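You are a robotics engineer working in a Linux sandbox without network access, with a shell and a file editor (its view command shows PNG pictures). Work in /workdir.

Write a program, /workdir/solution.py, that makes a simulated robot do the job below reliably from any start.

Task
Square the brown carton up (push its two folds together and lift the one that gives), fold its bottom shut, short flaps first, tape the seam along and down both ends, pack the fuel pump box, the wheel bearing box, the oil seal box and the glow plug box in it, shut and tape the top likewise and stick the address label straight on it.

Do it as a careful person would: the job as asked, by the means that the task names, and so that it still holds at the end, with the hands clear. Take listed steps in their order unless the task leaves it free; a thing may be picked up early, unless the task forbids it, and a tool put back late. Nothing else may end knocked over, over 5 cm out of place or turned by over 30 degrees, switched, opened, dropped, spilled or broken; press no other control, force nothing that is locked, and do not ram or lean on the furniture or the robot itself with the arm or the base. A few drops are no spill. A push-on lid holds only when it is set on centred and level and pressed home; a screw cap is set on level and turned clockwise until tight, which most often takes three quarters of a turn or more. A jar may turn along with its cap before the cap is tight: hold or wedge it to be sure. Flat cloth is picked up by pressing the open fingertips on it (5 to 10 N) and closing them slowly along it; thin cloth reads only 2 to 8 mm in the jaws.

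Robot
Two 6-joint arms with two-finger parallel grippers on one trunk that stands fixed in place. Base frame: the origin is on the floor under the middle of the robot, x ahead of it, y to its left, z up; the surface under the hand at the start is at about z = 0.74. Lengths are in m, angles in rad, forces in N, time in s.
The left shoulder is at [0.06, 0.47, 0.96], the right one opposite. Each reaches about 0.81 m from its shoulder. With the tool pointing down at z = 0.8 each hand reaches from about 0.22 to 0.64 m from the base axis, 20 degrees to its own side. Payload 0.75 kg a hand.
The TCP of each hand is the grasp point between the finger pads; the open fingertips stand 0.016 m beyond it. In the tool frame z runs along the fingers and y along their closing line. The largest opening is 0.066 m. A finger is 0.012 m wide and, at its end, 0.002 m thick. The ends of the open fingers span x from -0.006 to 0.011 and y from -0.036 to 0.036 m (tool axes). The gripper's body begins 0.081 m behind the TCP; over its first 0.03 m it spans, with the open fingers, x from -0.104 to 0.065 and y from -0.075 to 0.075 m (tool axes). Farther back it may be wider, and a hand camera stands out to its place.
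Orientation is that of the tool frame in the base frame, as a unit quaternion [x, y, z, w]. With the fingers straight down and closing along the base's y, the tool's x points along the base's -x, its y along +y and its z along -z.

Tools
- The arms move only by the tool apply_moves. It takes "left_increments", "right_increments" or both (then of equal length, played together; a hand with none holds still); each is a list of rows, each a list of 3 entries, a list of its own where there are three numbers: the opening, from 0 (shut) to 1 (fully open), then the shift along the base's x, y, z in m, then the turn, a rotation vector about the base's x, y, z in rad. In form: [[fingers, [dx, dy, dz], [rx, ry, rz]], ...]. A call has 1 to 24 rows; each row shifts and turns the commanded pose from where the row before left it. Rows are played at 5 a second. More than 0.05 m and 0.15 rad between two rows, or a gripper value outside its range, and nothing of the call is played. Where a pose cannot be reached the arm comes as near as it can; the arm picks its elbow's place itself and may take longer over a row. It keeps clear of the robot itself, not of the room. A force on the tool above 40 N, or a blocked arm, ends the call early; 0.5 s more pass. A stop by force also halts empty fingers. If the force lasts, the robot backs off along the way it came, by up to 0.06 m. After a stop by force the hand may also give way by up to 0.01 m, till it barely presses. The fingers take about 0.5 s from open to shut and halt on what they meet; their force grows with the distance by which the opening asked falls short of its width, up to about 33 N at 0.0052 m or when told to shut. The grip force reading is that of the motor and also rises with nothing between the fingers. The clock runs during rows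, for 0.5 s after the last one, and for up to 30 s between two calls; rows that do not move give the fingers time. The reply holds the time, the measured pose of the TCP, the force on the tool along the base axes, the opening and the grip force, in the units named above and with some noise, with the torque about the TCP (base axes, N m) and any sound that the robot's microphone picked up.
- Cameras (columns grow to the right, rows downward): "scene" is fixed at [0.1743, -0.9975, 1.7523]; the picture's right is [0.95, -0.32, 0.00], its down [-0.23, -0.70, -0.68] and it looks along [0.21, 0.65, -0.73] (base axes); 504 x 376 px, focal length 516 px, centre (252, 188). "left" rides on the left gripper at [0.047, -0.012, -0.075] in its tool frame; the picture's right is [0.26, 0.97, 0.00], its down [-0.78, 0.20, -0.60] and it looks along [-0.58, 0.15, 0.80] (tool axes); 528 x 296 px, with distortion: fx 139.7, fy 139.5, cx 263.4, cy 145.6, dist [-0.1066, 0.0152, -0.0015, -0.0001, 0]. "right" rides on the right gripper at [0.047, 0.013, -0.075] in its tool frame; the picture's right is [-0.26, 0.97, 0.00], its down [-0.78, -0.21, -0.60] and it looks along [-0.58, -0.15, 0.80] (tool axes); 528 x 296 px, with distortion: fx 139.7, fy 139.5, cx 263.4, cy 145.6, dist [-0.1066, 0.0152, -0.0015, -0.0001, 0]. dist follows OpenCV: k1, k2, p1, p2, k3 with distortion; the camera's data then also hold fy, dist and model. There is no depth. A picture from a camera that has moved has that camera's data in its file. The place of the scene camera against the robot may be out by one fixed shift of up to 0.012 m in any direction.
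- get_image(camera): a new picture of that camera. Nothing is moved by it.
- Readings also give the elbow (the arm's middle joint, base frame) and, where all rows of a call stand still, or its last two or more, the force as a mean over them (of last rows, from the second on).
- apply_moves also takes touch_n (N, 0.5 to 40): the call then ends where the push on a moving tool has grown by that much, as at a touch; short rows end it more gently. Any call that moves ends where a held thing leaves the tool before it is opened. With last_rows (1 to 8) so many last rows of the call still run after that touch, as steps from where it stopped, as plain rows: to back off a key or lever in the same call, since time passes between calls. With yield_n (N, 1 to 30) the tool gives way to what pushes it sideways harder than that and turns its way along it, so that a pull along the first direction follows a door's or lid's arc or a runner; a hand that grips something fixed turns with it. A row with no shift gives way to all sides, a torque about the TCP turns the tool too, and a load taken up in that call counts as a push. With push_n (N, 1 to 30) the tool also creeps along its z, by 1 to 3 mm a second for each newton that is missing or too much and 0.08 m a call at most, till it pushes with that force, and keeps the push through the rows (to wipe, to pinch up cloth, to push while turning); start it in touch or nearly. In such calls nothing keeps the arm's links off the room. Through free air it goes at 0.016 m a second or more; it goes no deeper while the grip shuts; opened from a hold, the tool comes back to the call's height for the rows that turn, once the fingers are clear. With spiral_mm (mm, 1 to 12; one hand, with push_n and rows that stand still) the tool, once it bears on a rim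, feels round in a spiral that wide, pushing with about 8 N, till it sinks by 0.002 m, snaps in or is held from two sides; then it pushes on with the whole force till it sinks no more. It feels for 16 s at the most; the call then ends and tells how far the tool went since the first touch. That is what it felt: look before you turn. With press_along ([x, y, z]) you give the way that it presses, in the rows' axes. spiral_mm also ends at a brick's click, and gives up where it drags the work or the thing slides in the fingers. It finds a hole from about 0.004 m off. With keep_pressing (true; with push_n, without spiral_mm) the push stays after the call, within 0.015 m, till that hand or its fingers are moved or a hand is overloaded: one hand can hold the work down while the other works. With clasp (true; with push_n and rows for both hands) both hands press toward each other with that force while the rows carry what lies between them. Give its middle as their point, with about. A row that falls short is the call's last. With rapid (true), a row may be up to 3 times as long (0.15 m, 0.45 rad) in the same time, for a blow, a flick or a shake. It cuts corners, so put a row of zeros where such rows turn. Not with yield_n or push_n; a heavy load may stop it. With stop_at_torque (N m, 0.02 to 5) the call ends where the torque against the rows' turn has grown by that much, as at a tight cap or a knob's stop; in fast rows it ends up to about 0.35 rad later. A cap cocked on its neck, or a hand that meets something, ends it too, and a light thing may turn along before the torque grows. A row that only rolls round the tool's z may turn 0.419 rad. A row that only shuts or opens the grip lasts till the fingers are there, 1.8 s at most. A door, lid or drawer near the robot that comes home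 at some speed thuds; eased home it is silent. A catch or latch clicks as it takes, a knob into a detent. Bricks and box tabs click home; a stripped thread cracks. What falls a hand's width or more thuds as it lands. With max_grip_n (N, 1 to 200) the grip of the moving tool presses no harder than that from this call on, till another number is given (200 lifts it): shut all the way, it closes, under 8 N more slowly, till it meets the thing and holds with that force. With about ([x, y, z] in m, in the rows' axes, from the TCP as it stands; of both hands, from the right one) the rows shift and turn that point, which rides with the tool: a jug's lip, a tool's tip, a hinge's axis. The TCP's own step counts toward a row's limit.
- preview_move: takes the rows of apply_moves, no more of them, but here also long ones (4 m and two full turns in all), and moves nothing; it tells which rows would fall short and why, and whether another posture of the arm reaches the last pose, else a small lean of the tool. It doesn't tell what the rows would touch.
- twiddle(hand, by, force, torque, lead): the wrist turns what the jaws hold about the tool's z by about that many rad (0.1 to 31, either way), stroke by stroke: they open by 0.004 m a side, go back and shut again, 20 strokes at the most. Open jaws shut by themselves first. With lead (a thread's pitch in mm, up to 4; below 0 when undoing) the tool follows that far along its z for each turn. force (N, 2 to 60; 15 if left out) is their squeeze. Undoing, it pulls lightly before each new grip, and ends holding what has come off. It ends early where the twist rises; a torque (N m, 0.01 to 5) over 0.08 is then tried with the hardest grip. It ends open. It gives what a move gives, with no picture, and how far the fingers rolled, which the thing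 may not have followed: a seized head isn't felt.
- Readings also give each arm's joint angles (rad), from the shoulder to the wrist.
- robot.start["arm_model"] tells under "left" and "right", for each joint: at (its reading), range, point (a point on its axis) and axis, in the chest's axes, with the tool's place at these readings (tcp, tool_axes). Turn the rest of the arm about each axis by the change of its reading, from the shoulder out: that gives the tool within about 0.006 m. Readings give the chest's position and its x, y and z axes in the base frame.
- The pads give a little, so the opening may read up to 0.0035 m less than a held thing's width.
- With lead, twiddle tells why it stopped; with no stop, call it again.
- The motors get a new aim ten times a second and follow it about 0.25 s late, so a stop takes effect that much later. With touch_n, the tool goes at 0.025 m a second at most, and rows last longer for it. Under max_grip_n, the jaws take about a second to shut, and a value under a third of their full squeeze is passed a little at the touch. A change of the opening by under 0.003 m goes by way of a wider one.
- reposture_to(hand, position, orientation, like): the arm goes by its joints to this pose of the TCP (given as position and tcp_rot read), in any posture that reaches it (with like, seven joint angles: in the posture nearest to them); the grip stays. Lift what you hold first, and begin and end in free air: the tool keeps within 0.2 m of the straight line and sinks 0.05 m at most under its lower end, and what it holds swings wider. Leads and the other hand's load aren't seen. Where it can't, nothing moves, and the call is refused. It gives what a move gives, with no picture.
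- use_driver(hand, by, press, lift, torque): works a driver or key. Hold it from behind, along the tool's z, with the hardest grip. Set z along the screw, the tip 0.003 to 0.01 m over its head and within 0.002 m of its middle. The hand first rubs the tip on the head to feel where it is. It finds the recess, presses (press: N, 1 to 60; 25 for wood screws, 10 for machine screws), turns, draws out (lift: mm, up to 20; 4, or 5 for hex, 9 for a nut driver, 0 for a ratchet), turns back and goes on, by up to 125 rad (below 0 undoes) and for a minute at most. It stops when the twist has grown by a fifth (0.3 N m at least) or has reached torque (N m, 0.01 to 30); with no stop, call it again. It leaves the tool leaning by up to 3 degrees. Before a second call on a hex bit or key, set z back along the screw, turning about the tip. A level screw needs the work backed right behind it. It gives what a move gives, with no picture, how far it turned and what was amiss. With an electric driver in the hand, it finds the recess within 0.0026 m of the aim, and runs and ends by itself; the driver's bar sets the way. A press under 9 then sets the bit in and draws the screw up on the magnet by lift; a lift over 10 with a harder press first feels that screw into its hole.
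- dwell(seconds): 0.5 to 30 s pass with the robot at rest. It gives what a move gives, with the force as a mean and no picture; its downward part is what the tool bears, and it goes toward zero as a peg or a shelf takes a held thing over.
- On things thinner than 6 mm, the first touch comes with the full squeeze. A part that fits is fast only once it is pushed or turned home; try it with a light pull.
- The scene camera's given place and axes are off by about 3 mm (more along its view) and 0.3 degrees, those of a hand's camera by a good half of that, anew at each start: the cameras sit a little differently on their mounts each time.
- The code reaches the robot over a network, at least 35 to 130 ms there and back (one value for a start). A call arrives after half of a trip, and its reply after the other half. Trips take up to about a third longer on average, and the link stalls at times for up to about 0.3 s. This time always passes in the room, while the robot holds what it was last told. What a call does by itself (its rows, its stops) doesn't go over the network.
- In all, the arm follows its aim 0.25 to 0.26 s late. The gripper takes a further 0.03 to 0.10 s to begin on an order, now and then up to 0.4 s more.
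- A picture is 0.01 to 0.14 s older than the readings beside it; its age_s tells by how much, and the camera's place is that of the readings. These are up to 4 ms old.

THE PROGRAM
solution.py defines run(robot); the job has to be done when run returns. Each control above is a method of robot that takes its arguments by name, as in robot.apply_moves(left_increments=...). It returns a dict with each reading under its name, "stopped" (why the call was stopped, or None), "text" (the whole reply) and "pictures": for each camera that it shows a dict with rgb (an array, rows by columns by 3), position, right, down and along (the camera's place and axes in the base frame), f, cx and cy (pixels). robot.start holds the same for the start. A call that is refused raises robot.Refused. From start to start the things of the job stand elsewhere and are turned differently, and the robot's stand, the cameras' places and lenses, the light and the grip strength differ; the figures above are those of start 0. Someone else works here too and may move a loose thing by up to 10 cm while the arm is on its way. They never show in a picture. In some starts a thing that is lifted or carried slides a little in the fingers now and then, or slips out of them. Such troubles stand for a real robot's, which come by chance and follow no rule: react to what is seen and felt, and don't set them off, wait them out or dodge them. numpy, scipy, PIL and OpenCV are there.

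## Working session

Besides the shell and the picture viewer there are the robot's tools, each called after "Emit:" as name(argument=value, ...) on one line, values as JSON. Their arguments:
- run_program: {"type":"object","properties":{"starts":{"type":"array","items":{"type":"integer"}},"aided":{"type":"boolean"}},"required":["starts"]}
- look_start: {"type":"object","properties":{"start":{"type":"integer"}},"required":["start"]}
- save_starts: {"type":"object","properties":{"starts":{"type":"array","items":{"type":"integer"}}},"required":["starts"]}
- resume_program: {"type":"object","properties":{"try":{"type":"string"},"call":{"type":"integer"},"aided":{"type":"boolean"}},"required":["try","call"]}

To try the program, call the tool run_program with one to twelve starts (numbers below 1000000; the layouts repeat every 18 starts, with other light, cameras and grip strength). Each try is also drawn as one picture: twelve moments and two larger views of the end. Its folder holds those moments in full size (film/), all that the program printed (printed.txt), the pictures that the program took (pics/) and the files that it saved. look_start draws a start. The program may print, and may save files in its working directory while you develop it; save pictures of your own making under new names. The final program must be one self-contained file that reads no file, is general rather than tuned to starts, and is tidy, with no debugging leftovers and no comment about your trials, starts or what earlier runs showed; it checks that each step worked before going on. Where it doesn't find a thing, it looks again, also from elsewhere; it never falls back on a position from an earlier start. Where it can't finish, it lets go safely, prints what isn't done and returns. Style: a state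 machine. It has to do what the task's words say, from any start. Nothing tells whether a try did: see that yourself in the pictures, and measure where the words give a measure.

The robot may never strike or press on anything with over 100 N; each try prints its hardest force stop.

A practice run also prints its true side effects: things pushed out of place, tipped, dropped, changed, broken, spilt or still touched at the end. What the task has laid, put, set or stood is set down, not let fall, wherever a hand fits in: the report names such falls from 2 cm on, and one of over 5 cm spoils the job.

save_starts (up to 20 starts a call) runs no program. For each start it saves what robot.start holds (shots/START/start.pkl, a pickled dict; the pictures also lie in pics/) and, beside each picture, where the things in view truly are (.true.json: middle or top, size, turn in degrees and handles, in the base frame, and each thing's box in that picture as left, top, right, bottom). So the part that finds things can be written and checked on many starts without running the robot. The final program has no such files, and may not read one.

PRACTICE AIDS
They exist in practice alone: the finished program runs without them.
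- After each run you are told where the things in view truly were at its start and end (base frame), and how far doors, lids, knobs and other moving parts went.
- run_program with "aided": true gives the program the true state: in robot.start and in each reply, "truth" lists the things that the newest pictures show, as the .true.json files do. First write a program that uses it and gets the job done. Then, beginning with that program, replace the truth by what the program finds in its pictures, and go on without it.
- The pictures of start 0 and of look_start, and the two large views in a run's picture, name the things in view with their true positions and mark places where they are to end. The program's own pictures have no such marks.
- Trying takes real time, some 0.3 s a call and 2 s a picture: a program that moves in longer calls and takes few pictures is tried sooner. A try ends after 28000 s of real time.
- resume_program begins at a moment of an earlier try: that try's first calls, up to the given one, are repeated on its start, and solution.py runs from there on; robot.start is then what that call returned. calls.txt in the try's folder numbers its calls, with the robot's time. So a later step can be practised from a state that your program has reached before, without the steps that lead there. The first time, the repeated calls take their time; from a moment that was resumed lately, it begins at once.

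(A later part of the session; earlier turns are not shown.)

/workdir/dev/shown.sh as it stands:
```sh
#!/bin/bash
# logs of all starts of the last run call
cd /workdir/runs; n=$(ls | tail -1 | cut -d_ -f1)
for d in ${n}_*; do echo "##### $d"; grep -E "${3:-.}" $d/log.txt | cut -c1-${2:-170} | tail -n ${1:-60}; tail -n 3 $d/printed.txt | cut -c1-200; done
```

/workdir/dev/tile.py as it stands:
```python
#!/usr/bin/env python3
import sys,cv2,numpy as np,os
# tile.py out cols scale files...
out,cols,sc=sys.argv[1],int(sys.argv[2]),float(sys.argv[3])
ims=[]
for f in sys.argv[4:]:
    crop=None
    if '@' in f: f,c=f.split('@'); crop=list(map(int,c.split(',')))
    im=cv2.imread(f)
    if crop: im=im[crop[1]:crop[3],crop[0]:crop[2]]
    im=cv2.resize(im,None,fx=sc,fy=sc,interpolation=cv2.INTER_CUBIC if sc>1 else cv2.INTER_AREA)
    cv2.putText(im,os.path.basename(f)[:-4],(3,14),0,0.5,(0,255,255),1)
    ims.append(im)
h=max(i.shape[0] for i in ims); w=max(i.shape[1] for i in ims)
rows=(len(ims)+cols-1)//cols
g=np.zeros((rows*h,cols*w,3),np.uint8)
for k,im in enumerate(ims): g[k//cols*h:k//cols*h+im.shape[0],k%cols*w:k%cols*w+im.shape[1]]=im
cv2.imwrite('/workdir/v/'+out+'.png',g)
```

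Emit:
resume_program(try="068_start4", call=206, aided=true)

```text
start 4: the program crashed; ended at 327 s after 21 calls; force stops 0; side effects: sp carton back bottom is still touched; sp gun is still touched; sp carton front bottom is still touched; picture: runs/069_start4/film.png
truly, at the start (base frame, m): brown carton middle [0.475, -0.177, 0.742], turned -90.0 degrees; fuel pump box middle [0.499, 0.108, 0.76], turned -65.0 degrees; brown carton inside top [0.43, -0.177, 0.818], turned -90.0 degrees; wheel bearing box middle [0.361, -0.005, 0.752], turned 19.0 degrees; oil seal box middle [0.504, -0.023, 0.756], turned 6.0 degrees; glow plug box middle [0.37, 0.138, 0.754], turned -94.0 degrees; address label middle [0.61, 0.083, 0.815], turned -90.0 degrees; brown carton left bottom flap middle [0.39, -0.142, 0.748], turned to 0.0 degrees (shut 90.0, open 0.0); brown carton front bottom flap middle [0.386, -0.177, 0.742], turned to 0.0 degrees (shut 90.0, open 0.0); brown carton back bottom flap middle [0.386, -0.327, 0.751], turned to 0.0 degrees (shut 90.0, open 0.0); brown carton left wall middle [0.475, -0.142, 0.748], turned to 2.0 degrees (shut 90.0, open 0.0); brown carton back wall middle [0.475, -0.327, 0.751], turned to 178.0 degrees (shut 90.0, open 0.0); brown carton left top flap middle [0.56, -0.142, 0.748], turned to 0.0 degrees (shut 90.0, open 0.0); brown carton front top flap middle [0.564, -0.177, 0.742], turned to 0.0 degrees (shut 90.0, open 0.0); brown carton back top flap middle [0.564, -0.327, 0.751], turned to 0.0 degrees (shut 90.0, open 0.0)
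truly, at the end (base frame, m): brown carton middle [0.448, -0.145, 0.866], turned 155.0 degrees; fuel pump box middle [0.499, 0.108, 0.76], turned -65.0 degrees; brown carton inside top [0.415, -0.215, 0.911], turned 155.0 degrees; oil seal box middle [0.504, -0.023, 0.756], turned 6.0 degrees; glow plug box middle [0.37, 0.138, 0.754], turned -94.0 degrees; address label middle [0.61, 0.083, 0.815], turned -90.0 degrees; brown carton back bottom flap middle [0.393, -0.247, 0.917], turned to 90.3 degrees (shut 90.0, open 0.0); red tape gun middle [0.608, -0.306, 1.039], turned 145.0 degrees; brown carton front bottom flap middle [0.431, -0.18, 0.917], turned to 89.4 degrees (shut 90.0, open 0.0); brown carton back wall middle [0.377, -0.282, 0.866], turned to 92.6 degrees (shut 90.0, open 0.0); brown carton left bottom flap middle [0.48, -0.243, 0.913], turned to 90.0 degrees (shut 90.0, open 0.0); brown carton back top flap middle [0.378, -0.279, 0.778], turned to 5.0 degrees (shut 90.0, open 0.0); brown carton front top flap middle [0.448, -0.144, 0.778], turned to -1.2 degrees (shut 90.0, open 0.0); brown carton left wall middle [0.514, -0.261, 0.866], turned to 87.4 degrees (shut 90.0, open 0.0); leaflet middle [0.849, -0.252, 0.873], turned -90.0 degrees; label feeder middle [0.636, 0.083, 0.777], turned -90.0 degrees
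truly, parts that move: brown carton left bottom flap turns from 90 (shut) to 0 (open) degrees: 0 at the start, 0 to 93.4 on the way, 90 at the end; brown carton front bottom flap turns from 90 (shut) to 0 (open) degrees: 0 at the start, -1.4 to 90.3 on the way, 89.4 at the end; brown carton back bottom flap turns from 90 (shut) to 0 (open) degrees: 0 at the start, -5.5 to 90.3 on the way, 90.3 at the end; brown carton left wall turns from 90 (shut) to 0 (open) degrees: 2 at the start, 2 to 87.5 on the way, 87.4 at the end; brown carton back wall turns from 90 (shut) to 0 (open) degrees: 178 at the start, 92.5 to 178 on the way, 92.6 at the end; brown carton left top flap turns from 90 (shut) to 0 (open) degrees: 0 at the start, -0.2 to 0 on the way, -0.2 at the end; brown carton front top flap turns from 90 (shut) to 0 (open) degrees: 0 at the start, -2.8 to 4 on the way, -1.2 at the end; brown carton back top flap turns from 90 (shut) to 0 (open) degrees: 0 at the start, -2.6 to 6.5 on the way, 5 at the end
Traceback (most recent call last):
  File "solution.py", line 1702, in run
    right.move(roller(-end-0.05,0.06,-8),speed=0.06); rips('away')
    ~~~~~~~~~~^^^^^^^^^^^^^^^^^^^^^^^^^^^^^^^^^^^^^^
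  File "solution.py", line 1649, in g
    try: r=f(s,*a,**k)
           ~^^^^^^^^^^
  File "solution.py", line 829, in move
    self.rig.move({self: frames}, speed)
    ~~~~~~~~~~~~~^^^^^^^^^^^^^^^^^^^^^^^
  File "solution.py", line 1030, in move
    raise Trouble(f"the {arm.side} arm does not reach {place(step).round(2)}")
<run_path>.Trouble: the right arm does not reach [ 0.61 -0.31  1.16]
```

```bash
cd /workdir; dev/shown.sh 100 260; r=runs/069_start4; python3 dev/tile.py a 2 1.5 $(ls $r/pics/*.png | tail -4)
```

```text
##### 069_start4
    travel:590 #208 r (611,-310,1066) e(-2,1,2) r(-0,0,0) F(-6,0,-5) w21.6 lee0.67
  follow_gun #211 x(-0,-0,-3)(0,43,0) truth-est centre(-3,-1,-0) handle(-3,-0,-0) tilt91 roller in carton(-161,-5,-38) o(414,-213,866) az154 w(-0.00,-0.00,1.00) th87 U(89,90,90,90) L(-2,0,3,-0)
    move:592 #212 r (598,-304,1029) e(3,-1,-4) r(-0,0,-0) F(6,0,-4) w21.6 lee0.72
    settle:592 #216 r (593,-302,1035) e(-3,2,1) r(0,0,0) F(1,0,-3) w21.6 lee0.74
    before [] T (0.03,0.07,0.00)
    move:594 #217 r (567,-298,1036) e(6,-11,2) r(-1,-2,-1) F(9,-1,-4) w21.8 lee0.86
    pre 0.008 [] T (-0.32,-0.55,-0.07)
    move:594 #218 r (559,-297,1038) e(8,-16,4) r(-1,-2,-1) F(8,-2,-4) w22.0 lee0.90
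    pre 0.02 [] T (-0.45,-0.70,-0.04)
    move:594 #219 r (549,-295,1037) e(9,-18,3) r(-1,-2,-1) F(8,-3,-2) w22.8 lee0.93
    pre 0.032 [] T (-0.56,-0.74,-0.06)
   GUN pressed #221 x(-0,-0,-3)(0,43,0) truth-est centre(-6,-2,-0) handle(4,0,-1) tilt92 roller in carton(-125,5,-68) o(414,-214,866) az154 w(-0.00,-0.00,1.00) th87 U(89,90,90,90) L(-2,0,3,-0) 0 set()
    move:597 #222 r (549,-294,1057) e(9,-17,3) r(-1,-2,-1) F(6,-3,-6) w22.8 lee0.94
    up -0.05 [] T (-0.50,-1.01,-0.10)
    move:597 #223 r (548,-294,1077) e(8,-17,3) r(-1,-2,-1) F(6,-2,-7) w22.8 lee0.95
    up -0.03 ['rip'] T (-0.45,-0.96,-0.02)
    move:597 #224 r (546,-293,1096) e(7,-16,2) r(-2,-2,-1) F(6,-3,-5) w22.8 lee0.96
    up -0.01 ['rip'] T (-0.47,-1.00,-0.01)
   GUN up #226 x(-0,-0,-3)(0,43,0) truth-est centre(-5,-2,1) handle(4,0,-0) tilt91 roller in carton(-124,5,-10) o(409,-215,868) az155 w(-0.02,0.00,1.00) th87 U(90,90,90,90) L(-3,0,6,-0) 0 set()
    move:599 #227 r (596,-305,1093) e(0,-2,-1) r(-0,1,-0) F(-6,-0,-6) w21.8 lee0.73
    off [] T (0.04,-0.04,0.00)
  File "solution.py", line 1030, in move
    raise Trouble(f"the {arm.side} arm does not reach {place(step).round(2)}")
<run_path>.Trouble: the right arm does not reach [ 0.61 -0.31  1.16]
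```

View /workdir/v/a.png

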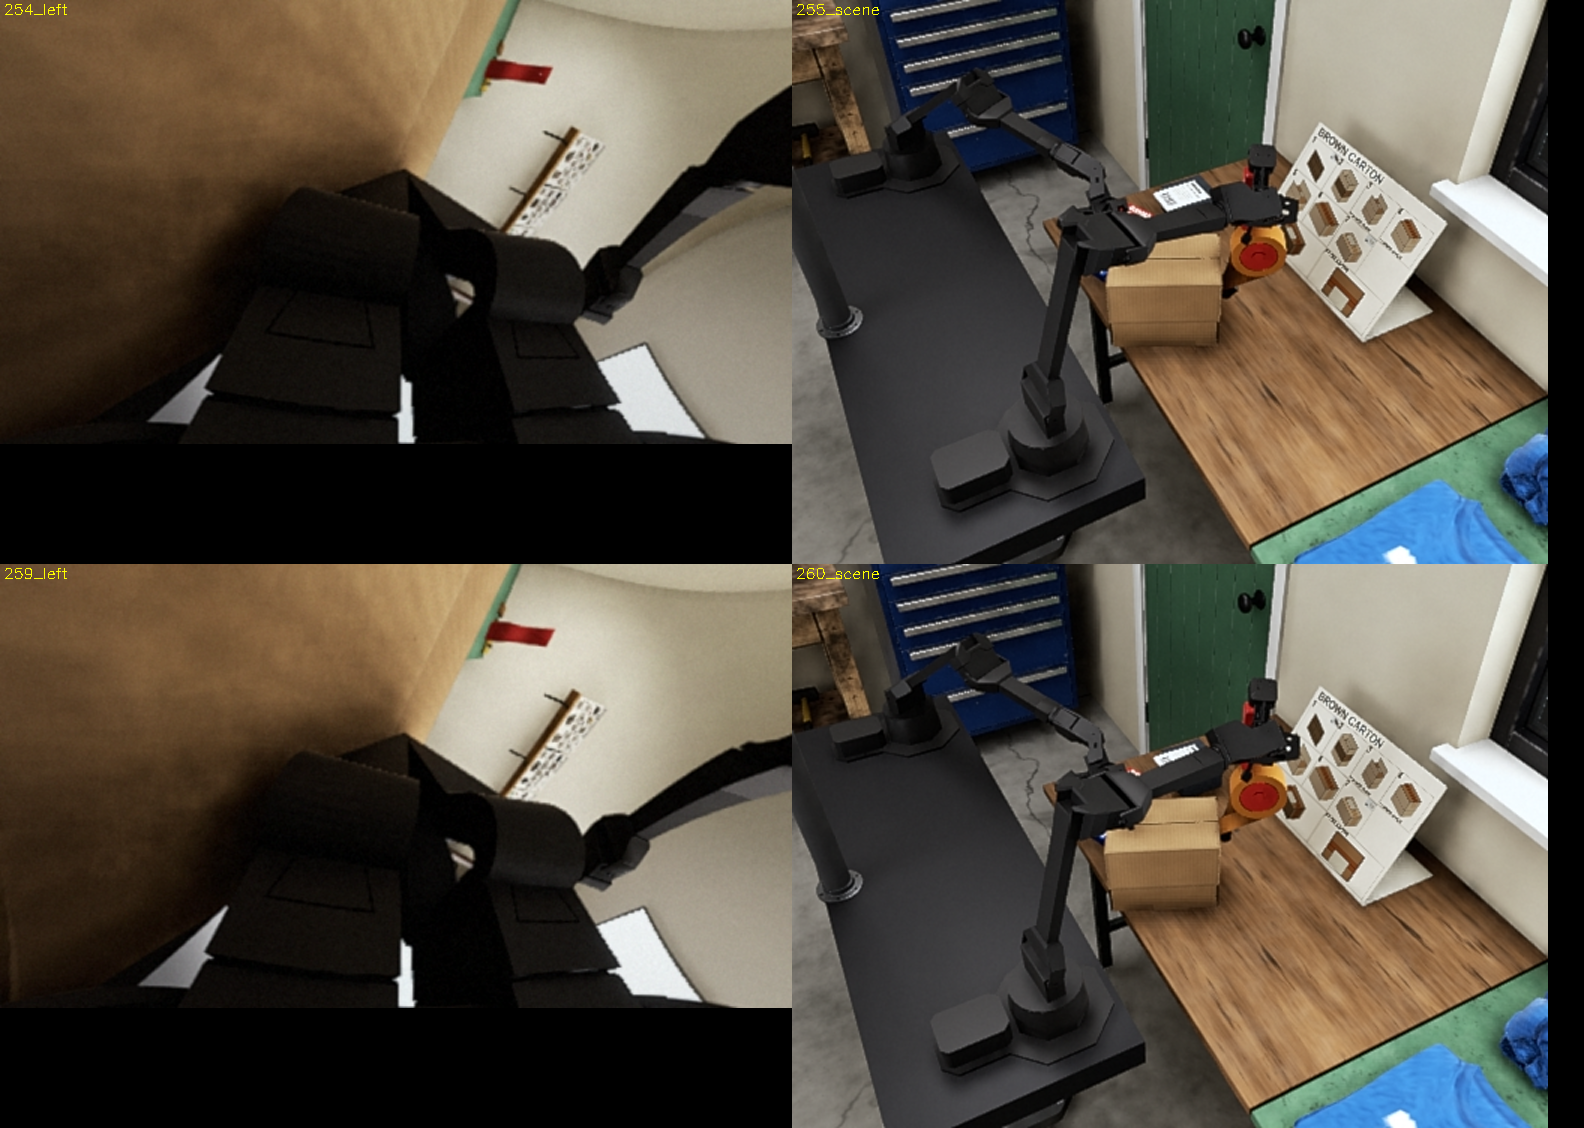

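```bash
cd /workdir; ls; wc -l src/*.py dev/*.py; cat src/60_job.py
```

```text
__pycache__
dev
pics
runs
shots
solution.py
src
start0
v
   110 src/10_geometry.py
    82 src/20_kinematics.py
   242 src/30_vision.py
   325 src/40_things.py
   294 src/50_motion.py
   478 src/60_job.py
    18 dev/ana.py
    28 dev/cam.py
    35 dev/dry.py
    50 dev/dry2.py
    13 dev/drypatch.py
    17 dev/e1.py
    19 dev/e2.py
    20 dev/e3.py
    20 dev/e4.py
    18 dev/e5.py
    13 dev/e6.py
    19 dev/e7.py
    24 dev/e8.py
    33 dev/f1.py
    11 dev/f2.py
    17 dev/f3.py
    42 dev/g1.py
    15 dev/g2.py
    21 dev/g3.py
    14 dev/g4.py
    15 dev/g5.py
    37 dev/g6.py
    63 dev/g7.py
   154 dev/harness.py
    44 dev/kin.py
    21 dev/layouts.py
   128 dev/lib0.py
   176 dev/lib1.py
    18 dev/off.py
    32 dev/offl.py
    46 dev/pnp.py
    35 dev/s1.py
    47 dev/s2.py
    19 dev/s3.py
    24 dev/t1.py
    18 dev/tile.py
    44 dev/vis0.py
    16 dev/x1.py
    11 dev/x2.py
     1 dev/x3.py
  2927 total
# ---------------------------------------------------------------- the job

def tip_at(point, tool):
    """The frame that has the middle of the fingertips at a point."""
    return pose(point - tool[:, 2] * FINGERTIP, tool)


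def lower_tip_at(point, tool, opening):
    """The frame that has the lower one of the open fingertips at a point."""
    return tip_at(point + tool[:, 1] * np.sign(tool[2, 1]) * opening * OPENING / 2, tool)


def raised(frame, height):
    return shifted(frame, Z * height)


def level(points, height):
    return np.column_stack([points, np.full(len(points), height)])


def carton_axes(turn, rise):
    """The carton's axes with its length along an azimuth and its UPPER flaps raised out of the level."""
    return yawed(turn) @ spin(X * rad(90 - rise))


def into_flap(carton, slant):
    """Tool axes for a pinch on an UPPER long flap, from the carton's axes."""
    along, across, up = carton.T
    return facing(pointing(-up * np.cos(rad(slant)) - along * np.sin(rad(slant)), across), -along)


SURVEY = {"right": [((0.38, -0.50, 0.98), (0, 0, 0)), ((0.44, -0.42, 0.93), (-40, 15, 0))],
          "left": [((0.38, 0.16, 0.98), (0, 0, 0)), ((0.30, 0.22, 0.92), (-20, 30, 0)),
                   ((0.38, 0.02, 0.94), (-60, 40, 0)), ((0.36, 0.0, 1.0), (-70, 45, -90)),
                   ((0.40, 0.08, 0.92), (-90, 0, 0))],
          "right again": [((0.40, -0.22, 1.02), (0, 0, 0)), ((0.38, -0.04, 0.93), (30, 10, 0)),
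                          ((0.34, -0.14, 0.94), (60, 45, 0)), ((0.42, -0.28, 0.98), (150, 15, 0)),
                          ((0.30, -0.32, 0.94), (20, 35, 0))]}
HOOK = vec(0.012, -0.1258, 0)          # where, on the flat carton, a finger first meets its rim
SHOWN = pose((0.31, -0.2, 1.07), into_flap(carton_axes(-135, 50), 25))
COURSE = 150                           # the azimuth of the carton's length while it is worked on
CREASING = 3                           # seconds for which a flap is held bent
UNSEEN = [(pose((0.5, 0, 0.77)), vec(0.7, 1.6, 0.1)), (pose((0.72, -0.2, 0.87)), vec(0.3, 0.8, 0.28))]


class Job:
    """The state machine. Each state is a method that does a step, checks it and names the next."""

    def __init__(self, robot):
        self.rig = Rig(robot, self.obstacles)
        self.left, self.right = self.rig.arms
        self.flat, self.gun, self.leaflet = FlatCarton("brown carton"), Gun("tape gun"), Leaflet("leaflet")
        self.feeder, self.boxes = Feeder("address label"), [Box(name) for name in BOXES]
        self.things = [self.flat, self.gun, self.leaflet, self.feeder, *self.boxes]
        self.carton, self.in_hand = None, set()

    def standing(self):
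        """Everything that stands about and is not in a hand."""
        things = [thing for thing in self.things if thing.found] + [self.carton] * bool(self.carton)
        return [thing for thing in things if thing not in self.in_hand]

    def obstacles(self):
        return [block for thing in self.standing() for block in thing.blocks()] or UNSEEN

    def park(self, arm):
        """Takes an arm aside, to where it least hides the middle of the bench from the scene camera."""
        def hiding(frame):
            q, merit = arm.posture_for([frame])
            balls = body(arm.side, q, OPENING) if merit > 1 else np.array([[*self.eye, 1.0]])
            lines = np.linspace(self.eye, np.column_stack([patch(0.3, 0.5, (0.42, -0.1)), np.full(16, 0.82)]), 40)
            return (norm(lines[:, :, None] - balls[:, :3], axis=3) < balls[:, 3] + 0.02).any((0, 2)).sum()

        side = -SIDES[arm.side]
        places = [(0.36, 0.27, 1.03), (0.33, 0.45, 1.03), (0.3, 0.62, 1.03), (0.45, 0.35, 1.08)]
        frames = [pose((x, y * side, z), leaning(azimuth(vec(x, y * side, 0) - SHOULDERS[arm.side]), 10))
                  for x, y, z in places]
        arm.travel(min(frames, key=hiding))

    def look(self, *cameras):
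        return [self.rig.shot(camera) for camera in cameras]

    def room(self, *ignored):
        """A function that gives for points how far they are from the things on the bench."""
        return distance_to([block for thing in self.standing() if thing not in ignored for block in thing.blocks()])

    def find_again(self, thing, *cameras):
        """Looks where a thing is now; tells how far it is from where it was."""
        before, shots = thing.x.copy(), self.look(*cameras)
        others = [other for other in self.standing() if other is not thing]
        if not (locate(thing, shots, others, before, 0.13) or locate(thing, shots, others)):
            raise Trouble(f"the {thing.name} is not in sight")
        thing.x[2] = before[2] + wrap(thing.x[2] - before[2], thing.symmetry)
        return norm(thing.x[:2] - before[:2])

    def follow(self, shots, shift=0.008, turn=2.5, corner=0.0, flaps=0.0):
        """Lays the carton's model on new pictures; the numbers tell how far it may be out."""
        carton = self.carton
        free = (vec(1, 0.3, 0.8), vec(0.4, 1, 0.4)) if carton.hanging else (FLAT, Z)
        carton.put(carton.frame())
        carton.believe(np.r_[free[0] * shift, free[1] * turn, corner, np.broadcast_to(flaps, 4), np.zeros(4)])
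        others = [thing for thing in self.standing() if thing is not carton]
        fit([carton], shots, [carton], (14, 8), others)
        support = fit([carton], shots, [carton] + [shot.play for shot in shots if shot.side], (), others).support()
        carton.quality = support.sum() / (len(support) + 5)

    def survey(self):
        rig, start = self.rig, self.rig.robot.start["pictures"]
        self.eye = np.array(start["scene"]["position"])
        shots = [rig.shot("scene", start["scene"])]
        for name, views in SURVEY.items():
            arm = getattr(self, name.split()[0])
            arm.reposture(arm.aim_q)
            for where, how in views:
                arm.travel(pose(where, leaning(*how)))
                shots.append(rig.shot(arm.side))
            if name != "right":
                self.park(arm)
        shots.append(rig.shot("scene"))
        calibrate(rig, self.things, shots)
        self.edge = bench_edge([shots[0], shots[-1]])
        for arm in rig.arms:
            arm.aim_q = arm.q
        return "lay_out"

    # -------- squaring the carton up

    def lay_out(self):
        """Drags the flat carton, if need be, to where the right hand has room at its near rim."""
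        flat, arm, room = self.flat, self.right, self.room(self.flat)
        rim = level(border(*flat.parts[0][1][:2], count=25), 0.004)

        def after(change):
            return pose(place(flat.frame()) + vec(*change[:2], 0), yawed(flat.x[2] + change[2]))

        def cost(change):
            frame = after(change)
            cramped = (2 * max(max(0.325, self.edge + 0.025) - apply(frame, HOOK)[0], 0)
                       + max(norm((apply(frame, (-0.135, -0.06, 0)) - SHOULDERS["left"]) * FLAT) - 0.72, 0))
            crowded = max(0.006 - room(apply(frame, rim)).min(), 0) if any(change) else 0
            return norm(change[:2]) + 0.002 * abs(change[2]) + 0.05 * any(change) + 8 * cramped + 80 * crowded

        for _ in range(3):
            change = min(product(np.arange(-12, 25) * 0.005, np.arange(-4, 5) * 0.01, np.arange(-4, 5) * 3), key=cost)
            if not any(change):
                break
            grip = pose(Z * (0.0125 + FINGERTIP), leaning(90, 0))
            arm.grip = 1.0
            arm.travel(raised(flat.frame() @ grip, 0.1), flat.frame() @ grip, after(change) @ grip)
            if self.find_again(flat, "right", "scene") > 0.012:
                continue
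            arm.move(raised(flat.frame() @ grip, 0.01))
            arm.touch(-Z, 0.025, "the flat carton")
            arm.press(-Z * 4 + unit(vec(*change[:2], 1e-9)) * FLAT * 3)
            arm.move(raised(after(change) @ grip, place(arm.aim)[2] - place(after(change) @ grip)[2]), speed=0.05)
            arm.let_up(Z * 0.14)
            flat.x += change
            self.find_again(flat, "right", "scene")
        return "take_flap"

    def take_flap(self):
        """The left hand holds the flat carton down; the right one works a finger under its upper long flap."""
        flat, left, right = self.flat, self.left, self.right

        def hook(*where):
            """The lower fingertip at a place by the rim, the hand as flat as the robot's stand allows."""
            frames = [lower_tip_at(apply(flat.frame(), HOOK + where), into_flap(carton_axes(flat.x[2], rise), 25), 0.45)
                      for rise in range(40, 60, 2)]
            return next((frame for frame in frames if right.gap_to_stand(frame) > 0), frames[-1])

        def tip():
            return min((apply(inv(flat.frame()) @ right.frame, (0, k * right.width / 2, FINGERTIP)) - HOOK
                        for k in (1, -1)), key=lambda point: point[2])

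        def hold(x, y, toward, tilt):
            frame = tip_at(apply(flat.frame(), (x, y, 0.008)), leaning(toward, tilt))
            return [raised(frame, 0.1), raised(frame, -0.01)]

        above, below = left.choose([hold(x, y, toward, tilt) for x, y in product((-0.075, -0.135), (0, -0.06))
                                    for toward, tilt in product((-45, -65, -85), (25, 35, 45, 55))])
        left.grip, right.grip = 1.0, 0.45
        left.travel(above, below)
        right.travel(raised(hook(0, -0.009, 0), 0.09), hook(0, -0.009, 0), hook(0.06, 0.02, 0.01), wrist=-1)
        if self.find_again(flat, "left", "right", "scene") > 0.015:
            return "lay_out"
        self.rig.move({left: [raised(below, 0.022)], right: [raised(hook(0, -0.009, 0), 0.01)]})
        left.touch(-Z, 0.03, "the flat carton")
        left.press(-Z * 10)
        right.settle()
        right.touch(-Z, 0.025, "the bench")
        floor = tip()[2]
        right.move(raised(hook(0, -0.009, 0), floor + 0.001))
        right.touch(flat.frame()[:3, 1], 0.035, "the carton's rim", force=3)
        rim = tip()[1]
        right.move(hook(0, rim + 0.008, floor + 0.007), speed=0.02)
        right.settle(Z)
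        right.move(hook(-0.012, rim + 0.016, floor + 0.007), hook(0.062, rim + 0.028, floor + 0.008), speed=0.03)
        right.grip = 0.0
        right.move(hook(0.062, rim + 0.012, floor + 0.014), speed=0.04)
        right.fingers(0.0)
        if right.width < 0.0008:
            raise Trouble("the right hand missed the flap")
        left.let_up(Z * 0.12)
        self.park(left)
        return "lift"

    def lift(self):
        right = self.right
        along, grip = self.flat.frame()[:3, 0], place(right.aim)
        rise = deg(np.arccos(abs(right.aim[2, 1])))
        flat = turned(self.flat.frame(), spin(along * rad(8 - rise)), grip)
        right.take(apply(flat, level(patch(0.367, 0.25, count=6), 0.005)), 0.03)
        self.flat.found = False
        right.move(shifted(right.aim, vec(0.005, 0, 0.04)),
                   shifted(turned(right.aim, spin(along * rad(rise - 26)), grip), vec(0.005, 0, 0.15)), speed=0.07)
        if not 0.0008 < right.width < 0.0048:
            raise Trouble("the right hand does not hold one flap alone")
        right.travel(SHOWN)
        self.carton = Carton(right.frame @ pose(axes=into_flap(np.eye(3), 25).T) @ pose((0.006, 0, 0.003)), 6)
        self.carton.flaps[UPPER, RIGHT] = -8.5
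        return "square_up"

    def square_up(self):
        """With a long wall's flap in each hand, pushes the folds together till the carton stays square."""
        carton, left, right = self.carton, self.left, self.right

        def pinch(back, aside=0.0):
            tool = into_flap(axes(carton.frame()) @ spin(X * rad(10)), -35)
            return pose(carton.flap_point(LEFT, FLAP, 0.055) - tool[:, 2] * back + carton.frame()[:3, 1] * aside, tool)

        left.grip, shots = 0.38, self.look("right", "scene")
        views = [pinch(0.09, -0.07), pinch(0.07, 0.06), pinch(0.06)]
        left.travel(*views, pinch(0))
        for view in views:
            left.move(view)
            shots += self.look("left")
        self.follow(shots, shift=0.007, turn=6, corner=0.8, flaps=vec(0, 0, 2.5, 0))
        left.move(pinch(0.022))
        left.settle()
        left.move(pinch(-0.006), speed=0.04)
        left.fingers(0.0)
        if not 0.0008 < left.width < 0.0042:
            raise Trouble("the left hand did not get hold of the lower flap")
        start, frame, corner = {left: left.aim, right: right.aim}, axes(carton.frame()), carton.x[6]
        hold = inv(right.frame) @ carton.frame() @ carton.anchor()

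        def shear(angles):
            shifts = [frame @ (heading(angle) - heading(corner)) * WIDTH for angle in angles]
            self.rig.move({left: [shifted(start[left], -shift * 0.3) for shift in shifts],
                           right: [shifted(start[right], shift * 0.7) for shift in shifts]}, speed=0.07)

        shear(np.linspace(corner, 142, 18)[1:])
        self.rig.robot.dwell(seconds=CREASING)
        shear(np.linspace(142, 92, 8)[1:])
        left.fingers(0.35)
        self.rig.move({left: [shifted(left.aim, -left.aim[:3, 2] * 0.03)], right: [shifted(right.aim, -frame[:, 2] * 0.03)]})
        carton.base, carton.x[:7] = right.frame @ hold, (0, 0, 0, 0, 0, 0, 89)
        self.follow(self.look("left", "right", "scene"), shift=0.006, turn=3, corner=5, flaps=vec(2, 0, 4, 0))
        self.park(left)
        return "stand_up"

    def workplace(self):
        """The middle of the carton while it is worked on: on the bench, with room round it and for the gun."""
        room = self.room(self.carton)
        walls = level(border(LENGTH, WIDTH, count=8), BENCH + 0.02) @ yawed(COURSE).T
        roll = heading(COURSE) * -0.2 + Z * (BENCH + 0.1)

        def cost(middle):
            return (norm(middle - vec(0.39, -0.2, 0)) + 6 * max(self.edge + 0.115 - middle[0], 0)
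                    + 3 * max(0.06 - room(walls + middle).min(), 0) + 4 * max(0.075 - room([roll + middle])[0], 0))

        return min(level(patch(0.1, 0.1, (0.385, -0.21), 20), 0), key=cost)

    def stand_up(self):
        """Stands the carton on its top flaps."""
        carton, arm = self.carton, self.right
        goal = pose(self.workplace() + Z * (BENCH + HINGES[LEFT] + FLAP), yawed(COURSE + (90 - carton.x[6]) * 0.5))
        for height in (0.09, 0.018):
            hold = inv(arm.frame) @ carton.frame()
            arm.move(raised(goal, height) @ inv(hold))
            carton.put(arm.frame @ hold)
            self.follow(self.look("right", "left", "scene"), shift=0.006, turn=3, corner=2, flaps=vec(0, 0, 3, 0))
        arm.move(raised(goal, 0.004) @ inv(inv(arm.frame) @ carton.frame()), speed=0.04)
        arm.touch(-Z, 0.025, "the bench", force=3)
        arm.release(0.45)
        arm.shift(-arm.aim[:3, 2] * 0.07)
        carton.hanging = False
        carton.put(goal)
        self.follow(self.look("right", "left", "scene"), corner=2, flaps=vec(0, 0, 3, 0))
        return "fold_short"

    # -------- folding the flaps

    def rake(self, wall, along, *rest):
        """Folds a flap with the sloping back of a finger, which presses the carton down as well.

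        rest: the fingertip's way on from there, as distance inward, height and the hand's tilt."""
        carton, arm, out = self.carton, self.right, self.carton.walls()[2][wall]
        angles = rad(np.linspace(carton.flaps[UPPER, wall], 53, 5))
        way = [(FLAP * np.sin(a) - 0.018, FLAP * np.cos(a) - 0.016, 30) for a in angles]
        way = [np.add(way[0], (-0.004, 0.05, 0)), np.add(way[0], (-0.004, 0.012, 0)), *way, *rest]
        frames = arm.choose([[tip_at(carton.near(wall, inward, height, along), leaning(azimuth(out), tilt, roll))
                              @ pose(X * -0.015) for inward, height, tilt in way] for roll in (90, -90)])
        arm.grip = 0.0
        arm.travel(*frames)
        arm.move(frames[1])
        arm.settle()
        return frames[2:]

    def fold_short(self):
        for wall in (FAR, NEAR):
            self.right.move(*self.rake(wall, 0, (0.053, 0.013, 30), (0.054, -0.002, 30), (0.046, -0.018, 30)), speed=0.05)
            self.right.settle(Z)
            self.rig.robot.dwell(seconds=CREASING)
            self.right.shift(Z * 0.146 - self.carton.walls()[2][wall] * 0.008)
            self.carton.flaps[UPPER, wall] = 66
            self.follow(self.look("right", "scene"), corner=1.5, flaps=np.eye(4)[wall] * 7 + 1)
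        return "fold_long"

    def on_rim(self, *angles):
        """Frames in which the back of the left hand's lower finger lies on the LEFT flap's rim."""
        def frame(angle):
            tool = leaning(azimuth(self.carton.frame()[:3, 1]) + 25, np.interp(angle, (45, 90), (88, 63)), 90)
            tool = facing(tool, X)
            return pose(self.carton.flap_point(LEFT, FLAP, 0.076, angle), tool) @ pose(Y * 0.008 * np.sign(tool[2, 1]))

        return [frame(angle) for angle in angles]

    def fold_long(self):
        """The right hand holds both short flaps down from between them while the left one folds a long flap."""
        carton, left, right = self.carton, self.left, self.right
        course, across, _ = axes(carton.frame()).T
        tool = facing(pointing(course * 0.49 - across * 0.035 - Z, course), across)
        hold = tip_at(carton.near(LEFT, 0.084, -0.019, 0.0265), tool)
        arc = self.on_rim(*np.linspace(carton.flaps[UPPER, LEFT], 45, 5), 60, 75, 88)
        left.grip, right.grip = 0.0, 1.0
        right.travel(raised(hold, 0.13), hold)
        left.travel(raised(arc[0], 0.025), *arc)
        right.move(raised(hold, 0.045))
        right.settle()
        right.move(hold, speed=0.04)
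        right.settle(Z)
        left.move(raised(arc[0], 0.006))
        left.settle()
        left.move(arc[0])
        left.press(across * 1.5 - Z * 7)
        left.move(*arc[1:5], speed=0.04)
        right.move(raised(hold, 0.02), shifted(hold, across * 0.02 + Z * 0.06), shifted(hold, across * 0.02 + Z * 0.14))
        left.press(-Z * 7)
        left.move(*arc[5:], speed=0.05)
        left.press(-Z * 12)
        carton.flaps[UPPER] = 90, 90, carton.flaps[UPPER, RIGHT], 90
        self.follow(self.look("right", "left", "scene"), corner=1.5, flaps=vec(2, 0, 2, 0))
        return "shut"

    def shut(self):
        """The right hand folds the other long flap; then a finger of the left one lies across the seam."""
        carton, left, right = self.carton, self.left, self.right
        way, arc = self.rake(RIGHT, 0.04, (0.051, 0.014, 20), (0.053, 0.002, 8)), self.on_rim(45, 60, 75, 90)
        right.move(way[0])
        right.press(-Z * 4)
        right.move(*way[1:-2], speed=0.05)
        truth('raked','left')
        left.press(np.zeros(3))
        left.move(*arc[2::-1], speed=0.05)
        truth('freed','left')
        right.move(*way[-2:], speed=0.05)
        right.press(-Z * 9)
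        truth('down','left')
        left.move(arc[1], speed=0.05)
        left.press(-Z * 5)
        left.move(*arc[2:], speed=0.05)
        left.press(-Z * 14)
        right.let_up(Z * 0.12)
        carton.flaps[UPPER] = 90
        self.follow(self.look("right", "left", "scene"), corner=1.5, flaps=2)
        return "take_gun"

    # -------- taping

    def take_gun(self):
        gun, arm = self.gun, self.right

        def plan():
            point = apply(gun.frame(), HeldGun.GRIP)
            grips = [pose(point, leaning(gun.x[2] + turn, slant, 180)) for turn in (0, 5, -5) for slant in (42, 36, 30)]
            return next((grip for grip in grips if arm.posture_for([raised(grip, 0.12), grip], 1)[1] > 1.1), grips[0])

        arm.grip = 0.75
        for _ in range(3):
            arm.travel(raised(plan(), 0.1), plan(), wrist=1)
            if self.find_again(gun, "right", "scene") < 0.01:
                break
        self.gun_place = plan()
        arm.move(raised(self.gun_place, 0.035))
        arm.settle()
        arm.move(self.gun_place, speed=0.05)
        arm.settle()
        arm.fingers(0.0)
        if not 0.017 < arm.width < 0.026:
            raise Trouble("the right hand missed the tape gun's handle")
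        self.in_hand.add(gun)
        self.held_gun = HeldGun(arm, deg(np.arccos(-self.gun_place[2, 2])))
        arm.loads["gun"] = (-Z * 4.1, apply(self.held_gun.hold(), (0.02, 0, 0.029)))
        arm.shift(Z * 0.12, speed=0.06)
        self.follow_gun(vec(0.004, 0.001, 0.004, 3, 12, 3))
        return "tape"

    def follow_gun(self, spread):
        gun, arm = self.held_gun, self.right
        if not 0.017 < arm.width < 0.026:
            raise Trouble("the tape gun has slipped out of the hand")
        gun.believe(spread)
        fit([gun], self.look("right", "left", "scene"), [gun], (16, 8), self.standing())
        spots = [gun.HANDLE - X * 0.04, gun.HANDLE, gun.ROLLER - X * 0.015, *circle(gun.ROLL, 0.028, 5)[:, 0]]
        arm.take(apply(gun.frame(), spots), 0.032)

    def roller_at(self, along, height, lean):
        """The right hand's frame for the roller's axis over the seam; lean: that of the handle toward NEAR."""
        course, across, _ = axes(self.carton.frame()).T
        nose = -Z * np.cos(rad(lean)) - course * np.sin(rad(lean))
        axis = place(self.carton.frame()) + course * along + Z * (HINGES[LEFT] + CARD / 2 + height)
        gun = pose(axis, np.column_stack([nose, np.cross(across, nose), across])) @ pose(-Gun.ROLLER)
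        return gun @ inv(self.held_gun.hold())

    def tape(self):
        """One strip: up the FAR wall, along the seam and down the NEAR wall."""
        carton, left, right, roller = self.carton, self.left, self.right, self.roller_at
        end = LENGTH / 2 + CARD
        way = [roller(-end - 0.05, -0.04, -8), roller(-end, 0.01, -8), roller(0, 0.01, 20), roller(end, 0.01, 42),
               roller(end, -0.055, 42), roller(end + 0.06, 0.05, 42)]
        right.travel(*way)
        self.follow_gun(vec(0.002, 0.001, 0.002, 2, 4, 3))
        right.move(roller(-end - 0.03, -0.055, -8))
        right.settle()
        gunlog(self,'before wall')
        right.move(roller(-end + 0.008, -0.055, -8), speed=0.04)
        gunlog(self,'on wall')
        right.move(roller(-end + 0.008, -0.002, -8), speed=0.04)
        gunlog(self,'wall top')
        right.move(roller(-end + 0.004, 0.014, -8), speed=0.03)
        gunlog(self,'over edge')
        right.touch(-Z, 0.02, "the seam", force=3)
        gunlog(self,'touched')
        right.move(roller(-end + 0.03, 0.01, 0))
        right.press(-Z * 7, apply(self.held_gun.hold(), Gun.ROLLER))
        right.move(roller(-0.04, 0.01, 12), roller(0.015, 0.01, 20), speed=0.05)
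        gunlog(self,'half')
        left.let_up(Z * 0.015)
        left.move(shifted(left.aim, carton.frame()[:3, 1] * -0.062 - carton.frame()[:3, 0] * 0.03))
        left.touch(-Z, 0.03, "the carton")
        left.press(-Z * 14)
        right.move(roller(end - 0.01, 0.01, 42), speed=0.05)
        gunlog(self,'end')
        right.press(np.zeros(3))
        right.move(roller(end + 0.002, 0.002, 42), roller(end + 0.014, -0.008, 42), speed=0.03)
        gunlog(self,'past')
        right.move(roller(end - 0.008, -0.01, 42), speed=0.03)
        gunlog(self,'near wall')
        right.move(roller(end - 0.008, -0.058, 42), speed=0.04)
        gunlog(self,'down')
        right.move(roller(end + 0.04, -0.055, 42), roller(end + 0.07, 0.05, 42), speed=0.06)
        gunlog(self,'off')
        left.let_up(Z * 0.03 - carton.frame()[:3, 1] * 0.03)
        self.park(left)
        return "put_gun_back"

    def put_gun_back(self):
        arm, grip = self.right, self.gun_place
        arm.travel(raised(grip, 0.1), grip)
        arm.move(raised(grip, 0.008), speed=0.05)
        arm.loads.pop("gun")
        arm.move(grip, speed=0.03)
        arm.settle(Z)
        arm.release(0.75)
        arm.shift(Z * 0.1)
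        self.in_hand.remove(self.gun)
        self.find_again(self.gun, "right", "scene")
        return "turn_over"
```

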